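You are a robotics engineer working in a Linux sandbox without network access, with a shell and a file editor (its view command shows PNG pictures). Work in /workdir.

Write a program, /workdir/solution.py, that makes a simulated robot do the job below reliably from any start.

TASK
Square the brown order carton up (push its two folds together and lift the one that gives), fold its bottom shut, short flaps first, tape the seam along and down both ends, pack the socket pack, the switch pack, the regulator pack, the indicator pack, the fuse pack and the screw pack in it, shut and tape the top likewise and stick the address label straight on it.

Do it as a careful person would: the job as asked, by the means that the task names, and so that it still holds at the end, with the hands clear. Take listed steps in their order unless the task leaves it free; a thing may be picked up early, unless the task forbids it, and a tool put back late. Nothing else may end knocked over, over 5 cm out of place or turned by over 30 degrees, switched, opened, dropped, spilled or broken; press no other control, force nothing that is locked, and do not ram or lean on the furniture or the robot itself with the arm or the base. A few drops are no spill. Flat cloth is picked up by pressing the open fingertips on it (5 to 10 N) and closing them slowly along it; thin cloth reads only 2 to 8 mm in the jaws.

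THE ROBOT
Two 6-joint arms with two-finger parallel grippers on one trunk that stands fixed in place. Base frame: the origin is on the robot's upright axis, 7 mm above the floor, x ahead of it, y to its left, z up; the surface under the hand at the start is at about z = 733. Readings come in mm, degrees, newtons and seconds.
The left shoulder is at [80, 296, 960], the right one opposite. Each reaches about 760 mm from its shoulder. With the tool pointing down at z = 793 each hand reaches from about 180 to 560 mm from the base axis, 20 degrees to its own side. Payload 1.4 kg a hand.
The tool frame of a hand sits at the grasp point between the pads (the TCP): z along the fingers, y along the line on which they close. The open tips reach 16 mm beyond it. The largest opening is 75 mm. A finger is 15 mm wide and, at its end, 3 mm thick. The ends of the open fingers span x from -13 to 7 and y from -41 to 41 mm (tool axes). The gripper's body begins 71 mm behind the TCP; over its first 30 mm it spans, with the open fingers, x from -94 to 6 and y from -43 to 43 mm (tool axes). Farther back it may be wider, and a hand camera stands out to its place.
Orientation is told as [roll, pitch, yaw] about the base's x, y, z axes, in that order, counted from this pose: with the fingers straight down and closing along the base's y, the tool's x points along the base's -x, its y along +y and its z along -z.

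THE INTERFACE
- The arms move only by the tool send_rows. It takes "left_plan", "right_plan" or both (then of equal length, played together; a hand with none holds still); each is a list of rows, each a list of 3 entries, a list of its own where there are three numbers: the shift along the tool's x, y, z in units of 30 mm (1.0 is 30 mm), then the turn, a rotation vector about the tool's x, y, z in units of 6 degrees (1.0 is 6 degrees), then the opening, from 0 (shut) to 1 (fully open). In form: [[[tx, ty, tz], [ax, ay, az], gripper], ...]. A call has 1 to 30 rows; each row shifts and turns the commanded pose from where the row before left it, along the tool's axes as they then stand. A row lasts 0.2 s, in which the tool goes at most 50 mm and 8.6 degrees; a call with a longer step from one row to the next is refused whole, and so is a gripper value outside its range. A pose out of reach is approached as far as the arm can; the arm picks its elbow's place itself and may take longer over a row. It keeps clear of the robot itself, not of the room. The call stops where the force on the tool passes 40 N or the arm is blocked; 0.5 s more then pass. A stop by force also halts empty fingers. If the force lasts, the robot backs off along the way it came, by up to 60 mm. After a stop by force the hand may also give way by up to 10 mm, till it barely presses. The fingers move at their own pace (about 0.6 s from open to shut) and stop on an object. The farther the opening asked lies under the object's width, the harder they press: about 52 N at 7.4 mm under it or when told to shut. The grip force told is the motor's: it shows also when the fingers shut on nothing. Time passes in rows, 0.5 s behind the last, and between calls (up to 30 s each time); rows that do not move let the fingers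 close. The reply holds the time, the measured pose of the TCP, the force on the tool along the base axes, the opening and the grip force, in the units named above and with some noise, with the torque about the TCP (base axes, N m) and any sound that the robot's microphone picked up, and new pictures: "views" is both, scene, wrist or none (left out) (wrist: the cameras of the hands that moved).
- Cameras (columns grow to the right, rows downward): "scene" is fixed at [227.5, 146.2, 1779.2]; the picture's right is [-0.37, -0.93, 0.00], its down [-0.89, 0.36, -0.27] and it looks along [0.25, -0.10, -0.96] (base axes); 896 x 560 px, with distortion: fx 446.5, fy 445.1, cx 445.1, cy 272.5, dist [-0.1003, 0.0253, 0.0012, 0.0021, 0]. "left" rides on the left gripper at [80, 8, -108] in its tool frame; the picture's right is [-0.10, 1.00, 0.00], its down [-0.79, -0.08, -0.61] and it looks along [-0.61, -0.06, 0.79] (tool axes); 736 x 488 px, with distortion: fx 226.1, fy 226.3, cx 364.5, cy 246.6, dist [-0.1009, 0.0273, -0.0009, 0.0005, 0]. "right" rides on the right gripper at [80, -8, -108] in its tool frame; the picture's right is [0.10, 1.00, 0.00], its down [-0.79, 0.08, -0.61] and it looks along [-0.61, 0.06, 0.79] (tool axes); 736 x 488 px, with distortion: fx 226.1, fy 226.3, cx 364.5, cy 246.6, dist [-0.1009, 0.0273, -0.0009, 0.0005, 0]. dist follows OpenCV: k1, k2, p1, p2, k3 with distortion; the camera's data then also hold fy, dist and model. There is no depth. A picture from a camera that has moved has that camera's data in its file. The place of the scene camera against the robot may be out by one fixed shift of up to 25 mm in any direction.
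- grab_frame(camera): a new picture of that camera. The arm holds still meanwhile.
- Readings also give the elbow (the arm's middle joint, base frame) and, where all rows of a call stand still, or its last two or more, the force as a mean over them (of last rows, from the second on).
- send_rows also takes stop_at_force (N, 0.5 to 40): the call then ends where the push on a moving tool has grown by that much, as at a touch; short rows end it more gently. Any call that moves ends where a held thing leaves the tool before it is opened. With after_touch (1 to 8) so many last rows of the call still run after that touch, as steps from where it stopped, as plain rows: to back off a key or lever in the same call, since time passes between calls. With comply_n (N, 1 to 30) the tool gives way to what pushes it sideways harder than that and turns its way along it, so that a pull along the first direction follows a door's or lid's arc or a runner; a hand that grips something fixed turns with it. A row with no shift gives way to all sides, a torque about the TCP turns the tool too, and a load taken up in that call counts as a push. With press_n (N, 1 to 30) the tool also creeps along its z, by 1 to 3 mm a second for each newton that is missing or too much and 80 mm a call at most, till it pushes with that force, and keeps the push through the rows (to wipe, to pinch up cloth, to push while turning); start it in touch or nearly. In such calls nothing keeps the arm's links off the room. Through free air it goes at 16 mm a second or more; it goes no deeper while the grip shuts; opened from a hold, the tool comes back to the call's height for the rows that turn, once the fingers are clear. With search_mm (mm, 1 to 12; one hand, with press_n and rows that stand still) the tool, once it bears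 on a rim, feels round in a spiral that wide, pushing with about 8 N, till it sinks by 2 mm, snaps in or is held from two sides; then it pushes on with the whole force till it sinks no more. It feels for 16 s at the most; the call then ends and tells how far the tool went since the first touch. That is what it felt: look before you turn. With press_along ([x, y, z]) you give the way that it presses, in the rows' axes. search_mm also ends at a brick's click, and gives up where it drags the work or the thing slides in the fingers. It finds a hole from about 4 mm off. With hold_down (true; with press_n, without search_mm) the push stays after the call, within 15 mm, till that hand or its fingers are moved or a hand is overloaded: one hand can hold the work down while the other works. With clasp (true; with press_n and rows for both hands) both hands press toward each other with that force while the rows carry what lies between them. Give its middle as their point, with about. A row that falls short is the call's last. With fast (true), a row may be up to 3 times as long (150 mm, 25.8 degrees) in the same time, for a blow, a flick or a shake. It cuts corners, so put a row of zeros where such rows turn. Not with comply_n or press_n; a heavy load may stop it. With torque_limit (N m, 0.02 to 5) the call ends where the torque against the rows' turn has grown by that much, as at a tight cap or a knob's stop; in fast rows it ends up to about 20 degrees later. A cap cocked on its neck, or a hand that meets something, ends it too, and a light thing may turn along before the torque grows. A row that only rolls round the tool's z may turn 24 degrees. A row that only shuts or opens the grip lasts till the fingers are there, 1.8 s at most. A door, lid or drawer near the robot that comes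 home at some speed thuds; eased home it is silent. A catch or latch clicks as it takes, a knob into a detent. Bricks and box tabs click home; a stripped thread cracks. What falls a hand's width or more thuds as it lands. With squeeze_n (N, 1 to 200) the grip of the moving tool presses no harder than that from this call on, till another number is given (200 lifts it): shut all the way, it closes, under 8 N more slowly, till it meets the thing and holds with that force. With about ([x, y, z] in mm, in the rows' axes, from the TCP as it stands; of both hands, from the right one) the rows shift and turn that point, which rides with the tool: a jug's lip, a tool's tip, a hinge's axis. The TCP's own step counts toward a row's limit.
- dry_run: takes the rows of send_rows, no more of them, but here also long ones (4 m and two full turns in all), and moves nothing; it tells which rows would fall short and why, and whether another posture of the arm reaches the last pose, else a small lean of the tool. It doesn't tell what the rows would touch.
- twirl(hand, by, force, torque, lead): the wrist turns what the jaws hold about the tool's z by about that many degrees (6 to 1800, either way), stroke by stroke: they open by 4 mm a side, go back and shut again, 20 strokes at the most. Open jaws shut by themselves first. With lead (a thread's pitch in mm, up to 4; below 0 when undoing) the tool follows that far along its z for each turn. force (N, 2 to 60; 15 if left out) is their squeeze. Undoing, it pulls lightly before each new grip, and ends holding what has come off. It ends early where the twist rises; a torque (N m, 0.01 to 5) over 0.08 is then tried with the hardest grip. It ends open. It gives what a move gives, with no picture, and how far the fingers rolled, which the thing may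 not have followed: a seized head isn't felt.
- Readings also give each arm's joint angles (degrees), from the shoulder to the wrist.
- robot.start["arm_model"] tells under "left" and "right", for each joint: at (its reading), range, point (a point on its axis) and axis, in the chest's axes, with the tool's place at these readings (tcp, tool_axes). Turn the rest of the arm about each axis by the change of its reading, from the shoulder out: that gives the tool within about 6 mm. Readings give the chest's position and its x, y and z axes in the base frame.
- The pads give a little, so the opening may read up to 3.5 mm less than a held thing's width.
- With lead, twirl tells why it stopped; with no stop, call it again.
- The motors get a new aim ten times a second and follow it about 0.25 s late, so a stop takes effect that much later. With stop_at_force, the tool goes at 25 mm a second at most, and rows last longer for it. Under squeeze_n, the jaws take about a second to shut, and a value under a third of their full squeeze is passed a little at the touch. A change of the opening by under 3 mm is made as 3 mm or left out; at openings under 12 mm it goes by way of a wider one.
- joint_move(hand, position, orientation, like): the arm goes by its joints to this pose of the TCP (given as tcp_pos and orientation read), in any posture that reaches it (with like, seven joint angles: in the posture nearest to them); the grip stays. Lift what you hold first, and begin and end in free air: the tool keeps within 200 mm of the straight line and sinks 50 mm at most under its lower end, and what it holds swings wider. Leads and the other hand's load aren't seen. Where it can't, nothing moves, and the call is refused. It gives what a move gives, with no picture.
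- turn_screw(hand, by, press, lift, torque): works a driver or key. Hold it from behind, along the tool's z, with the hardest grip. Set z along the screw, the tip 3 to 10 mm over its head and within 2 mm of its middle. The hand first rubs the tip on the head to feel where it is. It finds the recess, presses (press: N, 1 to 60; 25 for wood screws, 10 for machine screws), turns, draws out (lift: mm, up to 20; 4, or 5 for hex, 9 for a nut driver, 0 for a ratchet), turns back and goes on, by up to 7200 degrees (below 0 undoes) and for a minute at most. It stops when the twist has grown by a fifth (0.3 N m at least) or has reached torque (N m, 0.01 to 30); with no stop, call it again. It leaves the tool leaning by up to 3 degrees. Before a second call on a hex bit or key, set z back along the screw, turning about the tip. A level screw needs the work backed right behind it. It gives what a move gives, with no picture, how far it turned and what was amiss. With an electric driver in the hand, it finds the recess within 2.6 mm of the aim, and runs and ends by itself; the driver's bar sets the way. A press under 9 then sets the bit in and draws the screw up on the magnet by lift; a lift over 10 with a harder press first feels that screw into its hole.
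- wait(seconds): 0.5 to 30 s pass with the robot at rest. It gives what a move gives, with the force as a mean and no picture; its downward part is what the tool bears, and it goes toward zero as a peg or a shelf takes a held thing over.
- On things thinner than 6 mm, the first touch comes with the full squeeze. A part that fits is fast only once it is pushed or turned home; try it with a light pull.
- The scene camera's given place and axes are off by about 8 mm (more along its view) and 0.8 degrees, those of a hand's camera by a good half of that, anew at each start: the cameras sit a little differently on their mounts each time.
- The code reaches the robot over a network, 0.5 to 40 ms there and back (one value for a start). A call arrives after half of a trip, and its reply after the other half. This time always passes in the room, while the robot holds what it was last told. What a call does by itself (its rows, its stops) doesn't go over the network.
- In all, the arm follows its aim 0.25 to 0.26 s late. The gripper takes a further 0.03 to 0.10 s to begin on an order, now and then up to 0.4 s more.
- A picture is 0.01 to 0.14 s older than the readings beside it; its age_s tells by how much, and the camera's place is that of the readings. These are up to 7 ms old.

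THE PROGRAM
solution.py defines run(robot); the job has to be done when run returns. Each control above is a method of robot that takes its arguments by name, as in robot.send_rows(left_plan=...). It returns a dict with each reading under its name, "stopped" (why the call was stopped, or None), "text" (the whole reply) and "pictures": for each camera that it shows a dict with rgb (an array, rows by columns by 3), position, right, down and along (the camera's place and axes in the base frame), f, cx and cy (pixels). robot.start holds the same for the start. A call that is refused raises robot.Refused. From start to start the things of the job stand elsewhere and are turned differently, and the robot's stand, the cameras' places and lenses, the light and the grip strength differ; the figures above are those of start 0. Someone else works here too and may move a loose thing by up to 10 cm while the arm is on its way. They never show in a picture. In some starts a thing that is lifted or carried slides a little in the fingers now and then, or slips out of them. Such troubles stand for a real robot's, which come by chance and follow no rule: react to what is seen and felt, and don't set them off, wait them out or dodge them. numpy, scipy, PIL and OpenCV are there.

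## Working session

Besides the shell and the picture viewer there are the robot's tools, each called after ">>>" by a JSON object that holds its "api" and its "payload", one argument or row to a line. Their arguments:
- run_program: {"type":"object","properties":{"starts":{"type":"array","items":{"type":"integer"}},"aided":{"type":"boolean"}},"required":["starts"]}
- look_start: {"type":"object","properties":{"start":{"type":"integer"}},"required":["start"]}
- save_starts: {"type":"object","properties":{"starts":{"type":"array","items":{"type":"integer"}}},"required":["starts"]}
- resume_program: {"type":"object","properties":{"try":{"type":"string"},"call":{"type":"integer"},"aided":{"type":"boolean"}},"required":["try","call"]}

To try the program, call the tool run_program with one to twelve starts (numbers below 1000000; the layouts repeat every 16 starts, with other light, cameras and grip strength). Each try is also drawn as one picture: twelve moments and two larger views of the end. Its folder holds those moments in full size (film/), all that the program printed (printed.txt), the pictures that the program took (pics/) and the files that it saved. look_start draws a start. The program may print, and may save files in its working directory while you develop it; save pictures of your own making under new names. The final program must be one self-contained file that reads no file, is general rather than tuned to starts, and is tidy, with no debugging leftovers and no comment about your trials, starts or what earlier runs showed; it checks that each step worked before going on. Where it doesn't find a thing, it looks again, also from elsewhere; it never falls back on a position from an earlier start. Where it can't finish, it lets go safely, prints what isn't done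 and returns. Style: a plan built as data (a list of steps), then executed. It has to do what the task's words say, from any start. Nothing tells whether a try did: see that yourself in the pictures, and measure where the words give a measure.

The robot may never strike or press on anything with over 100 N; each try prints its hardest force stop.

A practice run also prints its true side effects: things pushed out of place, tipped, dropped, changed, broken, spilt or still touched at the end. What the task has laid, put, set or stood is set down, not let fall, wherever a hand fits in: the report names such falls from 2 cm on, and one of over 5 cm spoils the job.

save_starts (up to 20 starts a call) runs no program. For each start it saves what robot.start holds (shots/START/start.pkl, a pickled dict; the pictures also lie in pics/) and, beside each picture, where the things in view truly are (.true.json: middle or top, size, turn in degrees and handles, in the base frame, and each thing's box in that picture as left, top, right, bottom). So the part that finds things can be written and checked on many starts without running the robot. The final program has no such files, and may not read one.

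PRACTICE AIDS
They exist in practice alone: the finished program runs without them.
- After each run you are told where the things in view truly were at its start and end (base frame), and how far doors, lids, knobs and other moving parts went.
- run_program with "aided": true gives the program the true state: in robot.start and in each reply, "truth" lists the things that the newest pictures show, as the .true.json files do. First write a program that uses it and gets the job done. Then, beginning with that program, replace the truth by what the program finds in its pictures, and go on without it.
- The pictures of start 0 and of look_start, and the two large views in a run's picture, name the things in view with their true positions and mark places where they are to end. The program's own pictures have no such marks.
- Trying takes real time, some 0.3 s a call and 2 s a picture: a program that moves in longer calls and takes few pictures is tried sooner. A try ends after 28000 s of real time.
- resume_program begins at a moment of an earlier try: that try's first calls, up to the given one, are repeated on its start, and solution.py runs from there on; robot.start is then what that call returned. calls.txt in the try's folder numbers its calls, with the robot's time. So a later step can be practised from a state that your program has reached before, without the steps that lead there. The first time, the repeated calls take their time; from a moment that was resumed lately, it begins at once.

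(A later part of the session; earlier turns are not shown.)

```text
truly, at the start (base frame, mm): brown order carton middle [489.0, 69.0, 736.0], turned -88.0 degrees; socket pack middle [602.0, 272.0, 756.0], turned 158.0 degrees; brown order carton inside top [442.0, 67.0, 813.0], turned -88.0 degrees; switch pack middle [410.0, 289.0, 756.0], turned -162.0 degrees; regulator pack middle [705.0, 265.0, 755.0], turned -99.0 degrees; indicator pack middle [496.0, 355.0, 748.0], turned 168.0 degrees; fuse pack middle [696.0, 123.0, 750.0], turned -18.0 degrees; screw pack middle [704.0, 338.0, 749.0], turned 59.0 degrees; address label middle [525.0, -463.0, 810.0], turned -125.0 degrees; brown order carton back bottom flap middle [404.0, -84.0, 745.0], turned to 0.0 degrees (shut 90.0, open 0.0); brown order carton front bottom flap middle [397.0, 65.0, 736.0], turned to 0.0 degrees (shut 90.0, open 0.0); brown order carton left bottom flap middle [400.0, 101.0, 743.0], turned to 0.0 degrees (shut 90.0, open 0.0); brown order carton back wall middle [495.0, -81.0, 745.0], turned to 178.0 degrees (shut 90.0, open 0.0); brown order carton left wall middle [487.0, 104.0, 743.0], turned to 2.0 degrees (shut 90.0, open 0.0); brown order carton back top flap middle [586.0, -77.0, 745.0], turned to 0.0 degrees (shut 90.0, open 0.0); brown order carton left top flap middle [575.0, 108.0, 743.0], turned to 0.0 degrees (shut 90.0, open 0.0)
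truly, at the end (base frame, mm): brown order carton middle [389.0, -77.0, 863.0], turned -33.0 degrees; socket pack middle [440.0, 615.0, 756.0], turned 129.0 degrees; brown order carton inside top [431.0, -12.0, 911.0], turned -33.0 degrees; switch pack middle [543.0, 454.0, 756.0], turned 108.0 degrees; regulator pack middle [380.0, 406.0, 755.0], turned -72.0 degrees; indicator pack middle [507.0, 559.0, 748.0], turned 120.0 degrees; fuse pack middle [392.0, 545.0, 750.0], turned 35.0 degrees; screw pack middle [441.0, 473.0, 749.0], turned 114.0 degrees; address label middle [525.0, -463.0, 810.0], turned -125.0 degrees
truly, parts that move: brown order carton back bottom flap turns from 90 (shut) to 0 (open) degrees: 0 at the start, 0 to 90.4 on the way, 53.3 at the end; brown order carton front bottom flap turns from 90 (shut) to 0 (open) degrees: 0 at the start, 0 to 90.4 on the way, 53.3 at the end; brown order carton left bottom flap turns from 90 (shut) to 0 (open) degrees: 0 at the start, 0 to 151.6 on the way, 92.1 at the end; brown order carton back wall turns from 90 (shut) to 0 (open) degrees: 178 at the start, 45 to 178 on the way, 92.5 at the end; brown order carton left wall turns from 90 (shut) to 0 (open) degrees: 2 at the start, 2 to 135 on the way, 87.5 at the end; brown order carton back top flap turns from 90 (shut) to 0 (open) degrees: 0 at the start, 0 to 1.9 on the way, 1.9 at the end; brown order carton left top flap turns from 90 (shut) to 0 (open) degrees: 0 at the start, 0 to 0 on the way, -0 at the end; brown order carton front top flap turns from 90 (shut) to 0 (open) degrees: 0 at the start, 0 to 0.7 on the way, 0.4 at the end
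move the packs aside: the indicator pack lies elsewhere now
tape the bottom seam: stopped in row 10 (right hand): the held thing left the tool; the commanded pose is now the measured one
tape the bottom seam: the tape gun is nowhere to be seen
tape the bottom seam: the tape gun is nowhere to be seen
tape the bottom seam: the tape gun is nowhere to be seen
tape the bottom seam: the tape gun is nowhere to be seen
tape the bottom seam: the tape gun is nowhere to be seen
Not done: tape the bottom seam; set the carton straight; tip the carton on its side; stand the carton on its bottom; pack the socket pack; pack the switch pack; pack the regulator pack; pack the indicator pack; pack the fuse pack; pack the screw pack; set the carton for the top flaps; fold the short top flaps; turn the carton for the top seam; fold the long top flaps; tape the top seam; set the carton for the label; put the tape gun back; lay the address label on; press the label down; take the hands away

start 283: the program ran to its end; ended at 1578 s after 693 calls; force stops 0; side effects: none; picture: runs/126_start283/film.png
truly, at the start (base frame, mm): brown order carton middle [533.0, 242.0, 749.0], turned -89.0 degrees; socket pack middle [505.0, 566.0, 769.0], turned -94.0 degrees; brown order carton inside top [486.0, 242.0, 826.0], turned -89.0 degrees; switch pack middle [381.0, 609.0, 769.0], turned 8.0 degrees; regulator pack middle [670.0, 584.0, 768.0], turned 17.0 degrees; indicator pack middle [366.0, 398.0, 761.0], turned -156.0 degrees; fuse pack middle [399.0, 498.0, 763.0], turned 171.0 degrees; screw pack middle [717.0, 488.0, 762.0], turned -83.0 degrees; address label middle [726.0, -303.0, 823.0], turned -110.0 degrees; brown order carton back bottom flap middle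 [443.0, 91.0, 758.0], turned to 0.0 degrees (shut 90.0, open 0.0); brown order carton left bottom flap middle [445.0, 277.0, 756.0], turned to 0.0 degrees (shut 90.0, open 0.0); brown order carton front bottom flap middle [442.0, 241.0, 749.0], turned to 0.0 degrees (shut 90.0, open 0.0); brown order carton back wall middle [534.0, 92.0, 758.0], turned to 178.0 degrees (shut 90.0, open 0.0); brown order carton left wall middle [533.0, 277.0, 756.0], turned to 2.0 degrees (shut 90.0, open 0.0); brown order carton back top flap middle [626.0, 93.0, 758.0], turned to 0.0 degrees (shut 90.0, open 0.0); brown order carton left top flap middle [620.0, 278.0, 756.0], turned to 0.0 degrees (shut 90.0, open 0.0)
truly, at the end (base frame, mm): brown order carton middle [534.0, 83.0, 802.0], turned -91.0 degrees; address label middle [485.0, 80.0, 857.0], turned -1.0 degrees; brown order carton left top flap middle [461.0, 155.0, 850.0], turned to 91.7 degrees (shut 90.0, open 0.0); brown order carton left wall middle [460.0, 193.0, 802.0], turned to 87.4 degrees (shut 90.0, open 0.0); brown order carton back top flap middle [419.0, 79.0, 855.0], turned to 90.2 degrees (shut 90.0, open 0.0); brown order carton front top flap middle [496.0, 84.0, 855.0], turned to 90.3 degrees (shut 90.0, open 0.0); brown order carton back wall middle [381.0, 80.0, 802.0], turned to 92.6 degrees (shut 90.0, open 0.0); brown order carton right top flap middle [454.0, 8.0, 850.0], turned to 92.5 degrees (shut 90.0, open 0.0); brown order carton right wall middle [455.0, -30.0, 802.0], turned to 87.4 degrees (shut 90.0, open 0.0); red tape gun middle [611.0, -113.0, 776.0], turned 20.0 degrees; label feeder middle [750.0, -312.0, 785.0], turned -110.0 degrees
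truly, parts that move: brown order carton back bottom flap turns from 90 (shut) to 0 (open) degrees: 0 at the start, 0 to 90.4 on the way, 90 at the end; brown order carton left bottom flap turns from 90 (shut) to 0 (open) degrees: 0 at the start, 0 to 150.1 on the way, 89.7 at the end; brown order carton front bottom flap turns from 90 (shut) to 0 (open) degrees: 0 at the start, 0 to 90.3 on the way, 90 at the end; brown order carton back wall turns from 90 (shut) to 0 (open) degrees: 178 at the start, 45 to 178 on the way, 92.6 at the end; brown order carton left wall turns from 90 (shut) to 0 (open) degrees: 2 at the start, 2 to 135 on the way, 87.4 at the end; brown order carton back top flap turns from 90 (shut) to 0 (open) degrees: 0 at the start, 0 to 90.4 on the way, 90.2 at the end; brown order carton left top flap turns from 90 (shut) to 0 (open) degrees: 0 at the start, -1 to 151.4 on the way, 91.7 at the end; brown order carton front top flap turns from 90 (shut) to 0 (open) degrees: 0 at the start, 0 to 90.4 on the way, 90.3 at the end
tape the bottom seam: a pose was out of reach
pack the fuse pack: stopped in row 12 (left hand): the held thing left the tool; the commanded pose is now the measured one

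start 284: the program ran to its end; ended at 1395 s after 585 calls; force stops 0; side effects: none; picture: runs/126_start284/film.png
truly, at the start (base frame, mm): brown order carton middle [356.0, 48.0, 746.0], turned -82.0 degrees; socket pack middle [352.0, 236.0, 766.0], turned 82.0 degrees; brown order carton inside top [310.0, 41.0, 823.0], turned -82.0 degrees; switch pack middle [345.0, 477.0, 766.0], turned -52.0 degrees; regulator pack middle [481.0, 269.0, 765.0], turned -144.0 degrees; indicator pack middle [505.0, 407.0, 758.0], turned 131.0 degrees; fuse pack middle [632.0, 131.0, 760.0], turned -121.0 degrees; screw pack middle [595.0, 282.0, 759.0], turned 53.0 degrees; address label middle [628.0, -435.0, 819.0], turned -87.0 degrees; brown order carton back bottom flap middle [286.0, -113.0, 755.0], turned to 0.0 degrees (shut 90.0, open 0.0); brown order carton front bottom flap middle [266.0, 35.0, 746.0], turned to 0.0 degrees (shut 90.0, open 0.0); brown order carton left bottom flap middle [265.0, 71.0, 753.0], turned to 0.0 degrees (shut 90.0, open 0.0); brown order carton back wall middle [377.0, -101.0, 755.0], turned to 178.0 degrees (shut 90.0, open 0.0); brown order carton left wall middle [352.0, 83.0, 753.0], turned to 2.0 degrees (shut 90.0, open 0.0); brown order carton back top flap middle [467.0, -88.0, 755.0], turned to 0.0 degrees (shut 90.0, open 0.0); brown order carton front top flap middle [447.0, 60.0, 746.0], turned to 0.0 degrees (shut 90.0, open 0.0)
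truly, at the end (base frame, mm): brown order carton middle [483.0, 0.0, 799.0], turned -95.0 degrees; address label middle [434.0, 4.0, 854.0], turned -5.0 degrees; red tape gun middle [498.0, -254.0, 773.0], turned -4.0 degrees; brown order carton left top flap middle [415.0, 77.0, 848.0], turned to 91.4 degrees (shut 90.0, open 0.0); brown order carton left wall middle [417.0, 115.0, 799.0], turned to 87.4 degrees (shut 90.0, open 0.0); brown order carton right top flap middle [398.0, -69.0, 847.0], turned to 92.1 degrees (shut 90.0, open 0.0); brown order carton right wall middle [396.0, -107.0, 799.0], turned to 87.4 degrees (shut 90.0, open 0.0); label feeder middle [654.0, -433.0, 782.0], turned -87.0 degrees; brown order carton back top flap middle [368.0, 4.0, 852.0], turned to 90.2 degrees (shut 90.0, open 0.0); brown order carton front top flap middle [445.0, 4.0, 852.0], turned to 90.3 degrees (shut 90.0, open 0.0); brown order carton back wall middle [330.0, 8.0, 799.0], turned to 92.6 degrees (shut 90.0, open 0.0)
truly, parts that move: brown order carton back bottom flap turns from 90 (shut) to 0 (open) degrees: 0 at the start, 0 to 90.3 on the way, 90 at the end; brown order carton front bottom flap turns from 90 (shut) to 0 (open) degrees: 0 at the start, 0 to 90.4 on the way, 90 at the end; brown order carton left bottom flap turns from 90 (shut) to 0 (open) degrees: 0 at the start, 0 to 150.4 on the way, 89.7 at the end; brown order carton back wall turns from 90 (shut) to 0 (open) degrees: 178 at the start, 45 to 178 on the way, 92.6 at the end; brown order carton left wall turns from 90 (shut) to 0 (open) degrees: 2 at the start, 2 to 135 on the way, 87.4 at the end; brown order carton back top flap turns from 90 (shut) to 0 (open) degrees: 0 at the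 start, 0 to 90.4 on the way, 90.2 at the end; brown order carton front top flap turns from 90 (shut) to 0 (open) degrees: 0 at the start, 0 to 90.4 on the way, 90.3 at the end; brown order carton left top flap turns from 90 (shut) to 0 (open) degrees: 0 at the start, -1.5 to 151 on the way, 91.4 at the end
move the packs aside: the socket pack lies elsewhere now

start 285: the program ran to its end; ended at 1371 s after 600 calls; force stops 0; side effects: none; picture: runs/126_start285/film.png
truly, at the start (base frame, mm): brown order carton middle [488.0, 120.0, 746.0], turned -68.0 degrees; socket pack middle [436.0, 344.0, 766.0], turned -138.0 degrees; brown order carton inside top [445.0, 102.0, 823.0], turned -68.0 degrees; switch pack middle [364.0, 438.0, 766.0], turned -46.0 degrees; regulator pack middle [443.0, 534.0, 765.0], turned 169.0 degrees; indicator pack middle [466.0, 441.0, 758.0], turned -59.0 degrees; fuse pack middle [709.0, 97.0, 760.0], turned 106.0 degrees; screw pack middle [559.0, 454.0, 759.0], turned 176.0 degrees; address label middle [536.0, -347.0, 819.0], turned -81.0 degrees; brown order carton front bottom flap middle [404.0, 86.0, 746.0], turned to 0.0 degrees (shut 90.0, open 0.0); brown order carton left bottom flap middle [394.0, 120.0, 752.0], turned to 0.0 degrees (shut 90.0, open 0.0); brown order carton back bottom flap middle [459.0, -53.0, 755.0], turned to 0.0 degrees (shut 90.0, open 0.0); brown order carton left wall middle [475.0, 152.0, 752.0], turned to 2.0 degrees (shut 90.0, open 0.0); brown order carton back wall middle [544.0, -20.0, 755.0], turned to 178.0 degrees (shut 90.0, open 0.0); brown order carton left top flap middle [557.0, 185.0, 752.0], turned to 0.0 degrees (shut 90.0, open 0.0); brown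 order carton front top flap middle [573.0, 154.0, 746.0], turned to 0.0 degrees (shut 90.0, open 0.0)
truly, at the end (base frame, mm): brown order carton middle [505.0, 18.0, 799.0], turned -93.0 degrees; address label middle [455.0, 22.0, 854.0], turned -3.0 degrees; label feeder middle [561.0, -343.0, 782.0], turned -81.0 degrees; brown order carton left top flap middle [434.0, 93.0, 848.0], turned to 90.0 degrees (shut 90.0, open 0.0); brown order carton left wall middle [434.0, 131.0, 799.0], turned to 87.4 degrees (shut 90.0, open 0.0); brown order carton right top flap middle [422.0, -54.0, 848.0], turned to 90.7 degrees (shut 90.0, open 0.0); brown order carton right wall middle [421.0, -92.0, 799.0], turned to 87.4 degrees (shut 90.0, open 0.0); red tape gun middle [555.0, -182.0, 773.0], turned 3.0 degrees; brown order carton back top flap middle [389.0, 19.0, 852.0], turned to 90.2 degrees (shut 90.0, open 0.0); brown order carton front top flap middle [466.0, 21.0, 852.0], turned to 90.3 degrees (shut 90.0, open 0.0); brown order carton back wall middle [351.0, 21.0, 799.0], turned to 92.6 degrees (shut 90.0, open 0.0)
truly, parts that move: brown order carton front bottom flap turns from 90 (shut) to 0 (open) degrees: 0 at the start, 0 to 90.4 on the way, 90 at the end; brown order carton left bottom flap turns from 90 (shut) to 0 (open) degrees: 0 at the start, 0 to 152.2 on the way, 89.7 at the end; brown order carton back bottom flap turns from 90 (shut) to 0 (open) degrees: 0 at the start, 0 to 90.4 on the way, 90 at the end; brown order carton left wall turns from 90 (shut) to 0 (open) degrees: 2 at the start, 2 to 135 on the way, 87.4 at the end; brown order carton back wall turns from 90 (shut) to 0 (open) degrees: 178 at the start, 45 to 178 on the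 way, 92.6 at the end; brown order carton left top flap turns from 90 (shut) to 0 (open) degrees: 0 at the start, -0.9 to 148.7 on the way, 90 at the end; brown order carton front top flap turns from 90 (shut) to 0 (open) degrees: 0 at the start, 0 to 90.3 on the way, 90.3 at the end; brown order carton right bottom flap turns from 90 (shut) to 0 (open) degrees: -0 at the start, -0 to 152.2 on the way, 89.7 at the end
pack the regulator pack: the jaws closed to 0 mm on the regulator pack

start 286: the program ran to its end; ended at 1412 s after 614 calls; force stops 0; side effects: none; picture: runs/126_start286/film.png
truly, at the start (base frame, mm): brown order carton middle [449.0, 106.0, 746.0], turned -86.0 degrees; socket pack middle [414.0, 280.0, 766.0], turned -98.0 degrees; brown order carton inside top [402.0, 102.0, 822.0], turned -86.0 degrees; switch pack middle [490.0, 369.0, 766.0], turned -117.0 degrees; regulator pack middle [628.0, 290.0, 765.0], turned -155.0 degrees; indicator pack middle [432.0, 571.0, 758.0], turned -173.0 degrees; fuse pack middle [601.0, 383.0, 760.0], turned -119.0 degrees; screw pack middle [749.0, 438.0, 759.0], turned 49.0 degrees; address label middle [509.0, -388.0, 819.0], turned -107.0 degrees; brown order carton back bottom flap middle [369.0, -50.0, 755.0], turned to 0.0 degrees (shut 90.0, open 0.0); brown order carton front bottom flap middle [358.0, 99.0, 746.0], turned to 0.0 degrees (shut 90.0, open 0.0); brown order carton left bottom flap middle [359.0, 134.0, 752.0], turned to 0.0 degrees (shut 90.0, open 0.0); brown order carton back wall middle [460.0, -44.0, 755.0], turned to 178.0 degrees (shut 90.0, open 0.0); brown order carton left wall middle [447.0, 141.0, 752.0], turned to 2.0 degrees (shut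 90.0, open 0.0); brown order carton back top flap middle [551.0, -37.0, 755.0], turned to 0.0 degrees (shut 90.0, open 0.0); brown order carton front top flap middle [540.0, 113.0, 746.0], turned to 0.0 degrees (shut 90.0, open 0.0)
truly, at the end (base frame, mm): brown order carton middle [504.0, -3.0, 799.0], turned -96.0 degrees; indicator pack middle [386.0, -55.0, 765.0], turned -6.0 degrees; address label middle [452.0, 3.0, 854.0], turned -6.0 degrees; label feeder middle [534.0, -395.0, 781.0], turned -107.0 degrees; brown order carton left top flap middle [436.0, 75.0, 848.0], turned to 90.3 degrees (shut 90.0, open 0.0); brown order carton left wall middle [438.0, 113.0, 799.0], turned to 87.4 degrees (shut 90.0, open 0.0); brown order carton right top flap middle [418.0, -72.0, 847.0], turned to 92.0 degrees (shut 90.0, open 0.0); brown order carton right wall middle [416.0, -110.0, 799.0], turned to 87.4 degrees (shut 90.0, open 0.0); red tape gun middle [566.0, -211.0, 773.0], turned 0.0 degrees; brown order carton back top flap middle [388.0, 2.0, 852.0], turned to 90.2 degrees (shut 90.0, open 0.0); brown order carton front top flap middle [466.0, 1.0, 852.0], turned to 90.2 degrees (shut 90.0, open 0.0); brown order carton back wall middle [350.0, 6.0, 799.0], turned to 92.6 degrees (shut 90.0, open 0.0)
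truly, parts that move: brown order carton back bottom flap turns from 90 (shut) to 0 (open) degrees: 0 at the start, 0 to 90.4 on the way, 90 at the end; brown order carton front bottom flap turns from 90 (shut) to 0 (open) degrees: 0 at the start, 0 to 90.3 on the way, 90 at the end; brown order carton left bottom flap turns from 90 (shut) to 0 (open) degrees: 0 at the start, 0 to 149.9 on the way, 89.7 at the end; brown order carton back wall turns from 90 (shut) to 0 (open) degrees: 178 at the start, 45 to 178 on the way, 92.6 at the end; brown order carton left wall turns from 90 (shut) to 0 (open) degrees: 2 at the start, 2 to 135 on the way, 87.4 at the end; brown order carton back top flap turns from 90 (shut) to 0 (open) degrees: 0 at the start, 0 to 90.4 on the way, 90.2 at the end; brown order carton front top flap turns from 90 (shut) to 0 (open) degrees: 0 at the start, 0 to 90.3 on the way, 90.2 at the end; brown order carton left top flap turns from 90 (shut) to 0 (open) degrees: 0 at the start, -1.4 to 149 on the way, 90.3 at the end

start 287: the program ran to its end; ended at 1352 s after 568 calls; force stops 0; side effects: none; picture: runs/126_start287/film.png
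truly, at the start (base frame, mm): brown order carton middle [382.0, 189.0, 744.0], turned -46.0 degrees; socket pack middle [372.0, 440.0, 764.0], turned -16.0 degrees; brown order carton inside top [348.0, 156.0, 821.0], turned -46.0 degrees; switch pack middle [262.0, 466.0, 764.0], turned 74.0 degrees; regulator pack middle [414.0, 578.0, 763.0], turned -13.0 degrees; indicator pack middle [479.0, 477.0, 756.0], turned 143.0 degrees; fuse pack middle [529.0, 336.0, 758.0], turned 17.0 degrees; screw pack middle [584.0, 464.0, 757.0], turned 50.0 degrees; address label middle [469.0, -323.0, 817.0], turned -95.0 degrees; brown order carton front bottom flap middle [317.0, 125.0, 744.0], turned to 0.0 degrees (shut 90.0, open 0.0); brown order carton left bottom flap middle [295.0, 153.0, 750.0], turned to 0.0 degrees (shut 90.0, open 0.0); brown order carton back bottom flap middle [421.0, 18.0, 753.0], turned to 0.0 degrees (shut 90.0, open 0.0); brown order carton left top flap middle [420.0, 275.0, 750.0], turned to 0.0 degrees (shut 90.0, open 0.0); brown order carton left wall middle [357.0, 214.0, 750.0], turned to 2.0 degrees (shut 90.0, open 0.0); brown order carton back wall middle [487.0, 82.0, 753.0], turned to 178.0 degrees (shut 90.0, open 0.0); brown order carton front top flap middle [447.0, 253.0, 744.0], turned to 0.0 degrees (shut 90.0, open 0.0)
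truly, at the end (base frame, mm): brown order carton middle [490.0, 117.0, 797.0], turned -94.0 degrees; address label middle [440.0, 126.0, 852.0], turned -5.0 degrees; brown order carton left top flap middle [420.0, 193.0, 845.0], turned to 91.9 degrees (shut 90.0, open 0.0); brown order carton left wall middle [422.0, 232.0, 797.0], turned to 87.4 degrees (shut 90.0, open 0.0); label feeder middle [495.0, -325.0, 780.0], turned -95.0 degrees; brown order carton back top flap middle [375.0, 120.0, 850.0], turned to 90.2 degrees (shut 90.0, open 0.0); brown order carton front top flap middle [452.0, 120.0, 850.0], turned to 90.3 degrees (shut 90.0, open 0.0); brown order carton back wall middle [336.0, 123.0, 797.0], turned to 92.6 degrees (shut 90.0, open 0.0); brown order carton right top flap middle [406.0, 47.0, 845.0], turned to 92.0 degrees (shut 90.0, open 0.0); red tape gun middle [531.0, -95.0, 771.0], turned 17.0 degrees; brown order carton right wall middle [405.0, 8.0, 797.0], turned to 87.4 degrees (shut 90.0, open 0.0)
truly, parts that move: brown order carton front bottom flap turns from 90 (shut) to 0 (open) degrees: 0 at the start, 0 to 90.4 on the way, 90 at the end; brown order carton left bottom flap turns from 90 (shut) to 0 (open) degrees: 0 at the start, 0 to 153.1 on the way, 89.7 at the end; brown order carton back bottom flap turns from 90 (shut) to 0 (open) degrees: 0 at the start, 0 to 90.3 on the way, 90 at the end; brown order carton left top flap turns from 90 (shut) to 0 (open) degrees: 0 at the start, -1.5 to 151.5 on the way, 91.9 at the end; brown order carton left wall turns from 90 (shut) to 0 (open) degrees: 2 at the start, 2 to 135 on the way, 87.4 at the end; brown order carton back wall turns from 90 (shut) to 0 (open) degrees: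 178 at the start, 45 to 178 on the way, 92.6 at the end; brown order carton front top flap turns from 90 (shut) to 0 (open) degrees: 0 at the start, -0.1 to 90.4 on the way, 90.3 at the end; brown order carton back top flap turns from 90 (shut) to 0 (open) degrees: 0 at the start, 0 to 90.4 on the way, 90.2 at the end
bring the packs within reach: the screw pack lies elsewhere now
```

```bash
cd /workdir && ls runs/126_start273 runs/126_start273/film && ls runs/126_start273/pics | wc -l && tail -150 runs/126_start273/calls.txt | cut -c1-170 | head -100
```

```text
runs/126_start273:
calls.txt
film
film.png
pics
printed.txt
solution.py

runs/126_start273/film:
00_0s.png
01_27s.png
02_94s.png
03_118s.png
04_173s.png
05_218s.png
06_311s.png
07_387s.png
08_581s.png
09_721s.png
10_957s.png
11_1044s.png
312
340 746.6 s send_rows
341 747.5 s send_rows
342 748.5 s send_rows
343 749.4 s send_rows
344 750.4 s send_rows
345 751.3 s send_rows
346 752.4 s send_rows
347 753.3 s send_rows
348 754.3 s send_rows
349 755.2 s send_rows
350 756.2 s send_rows
351 757.1 s send_rows
352 758.1 s send_rows
353 760.4 s send_rows
354 764.8 s send_rows
355 765.7 s send_rows
356 766.9 s send_rows
357 768.0 s send_rows
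358 769.2 s send_rows
359 770.3 s send_rows
360 771.5 s send_rows
361 772.6 s send_rows
362 773.8 s send_rows
363 774.9 s send_rows
364 776.1 s send_rows
365 777.2 s send_rows
366 778.4 s send_rows
367 779.5 s send_rows
368 780.6 s send_rows
369 781.8 s send_rows
370 783.0 s send_rows
371 784.1 s send_rows
372 785.2 s send_rows
373 786.4 s send_rows
374 787.5 s send_rows
375 788.7 s send_rows
376 789.8 s send_rows
377 795.2 s send_rows
378 796.1 s send_rows
379 797.1 s send_rows
380 798.0 s send_rows
381 799.0 s send_rows
382 799.9 s send_rows
383 800.9 s send_rows
384 801.8 s send_rows
385 808.4 s send_rows
386 811.9 s send_rows
387 814.3 s send_rows
388 816.9 s send_rows
389 822.7 s send_rows
390 823.5 s send_rows
391 824.8 s send_rows
392 825.6 s joint_move
393 826.4 s joint_move
394 828.8 s send_rows
395 829.5 s send_rows
396 833.5 s send_rows
397 834.2 s send_rows
398 836.2 s send_rows
399 837.0 s send_rows
400 839.7 s send_rows
401 840.4 s send_rows
402 855.1 s send_rows
403 855.8 s send_rows
404 859.8 s send_rows
405 860.6 s send_rows
406 866.0 s send_rows
407 866.7 s send_rows
408 868.6 s send_rows
409 869.3 s send_rows
410 872.2 s send_rows
411 873.0 s send_rows
412 874.8 s send_rows
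413 875.5 s send_rows
414 876.3 s joint_move
415 877.0 s joint_move
416 879.9 s send_rows
417 880.7 s send_rows
418 884.7 s send_rows
419 885.4 s send_rows
420 887.4 s send_rows
421 888.2 s send_rows
422 890.8 s send_rows
423 891.6 s send_rows
424 906.6 s send_rows
425 907.4 s send_rows
426 911.4 s send_rows
427 912.1 s send_rows
428 917.6 s send_rows
429 918.4 s send_rows
430 920.3 s send_rows
431 921.0 s send_rows
432 923.7 s send_rows
433 924.5 s send_rows
434 926.2 s send_rows
435 927.0 s send_rows
436 927.7 s joint_move
437 928.5 s joint_move
438 931.3 s send_rows
439 932.0 s send_rows
```

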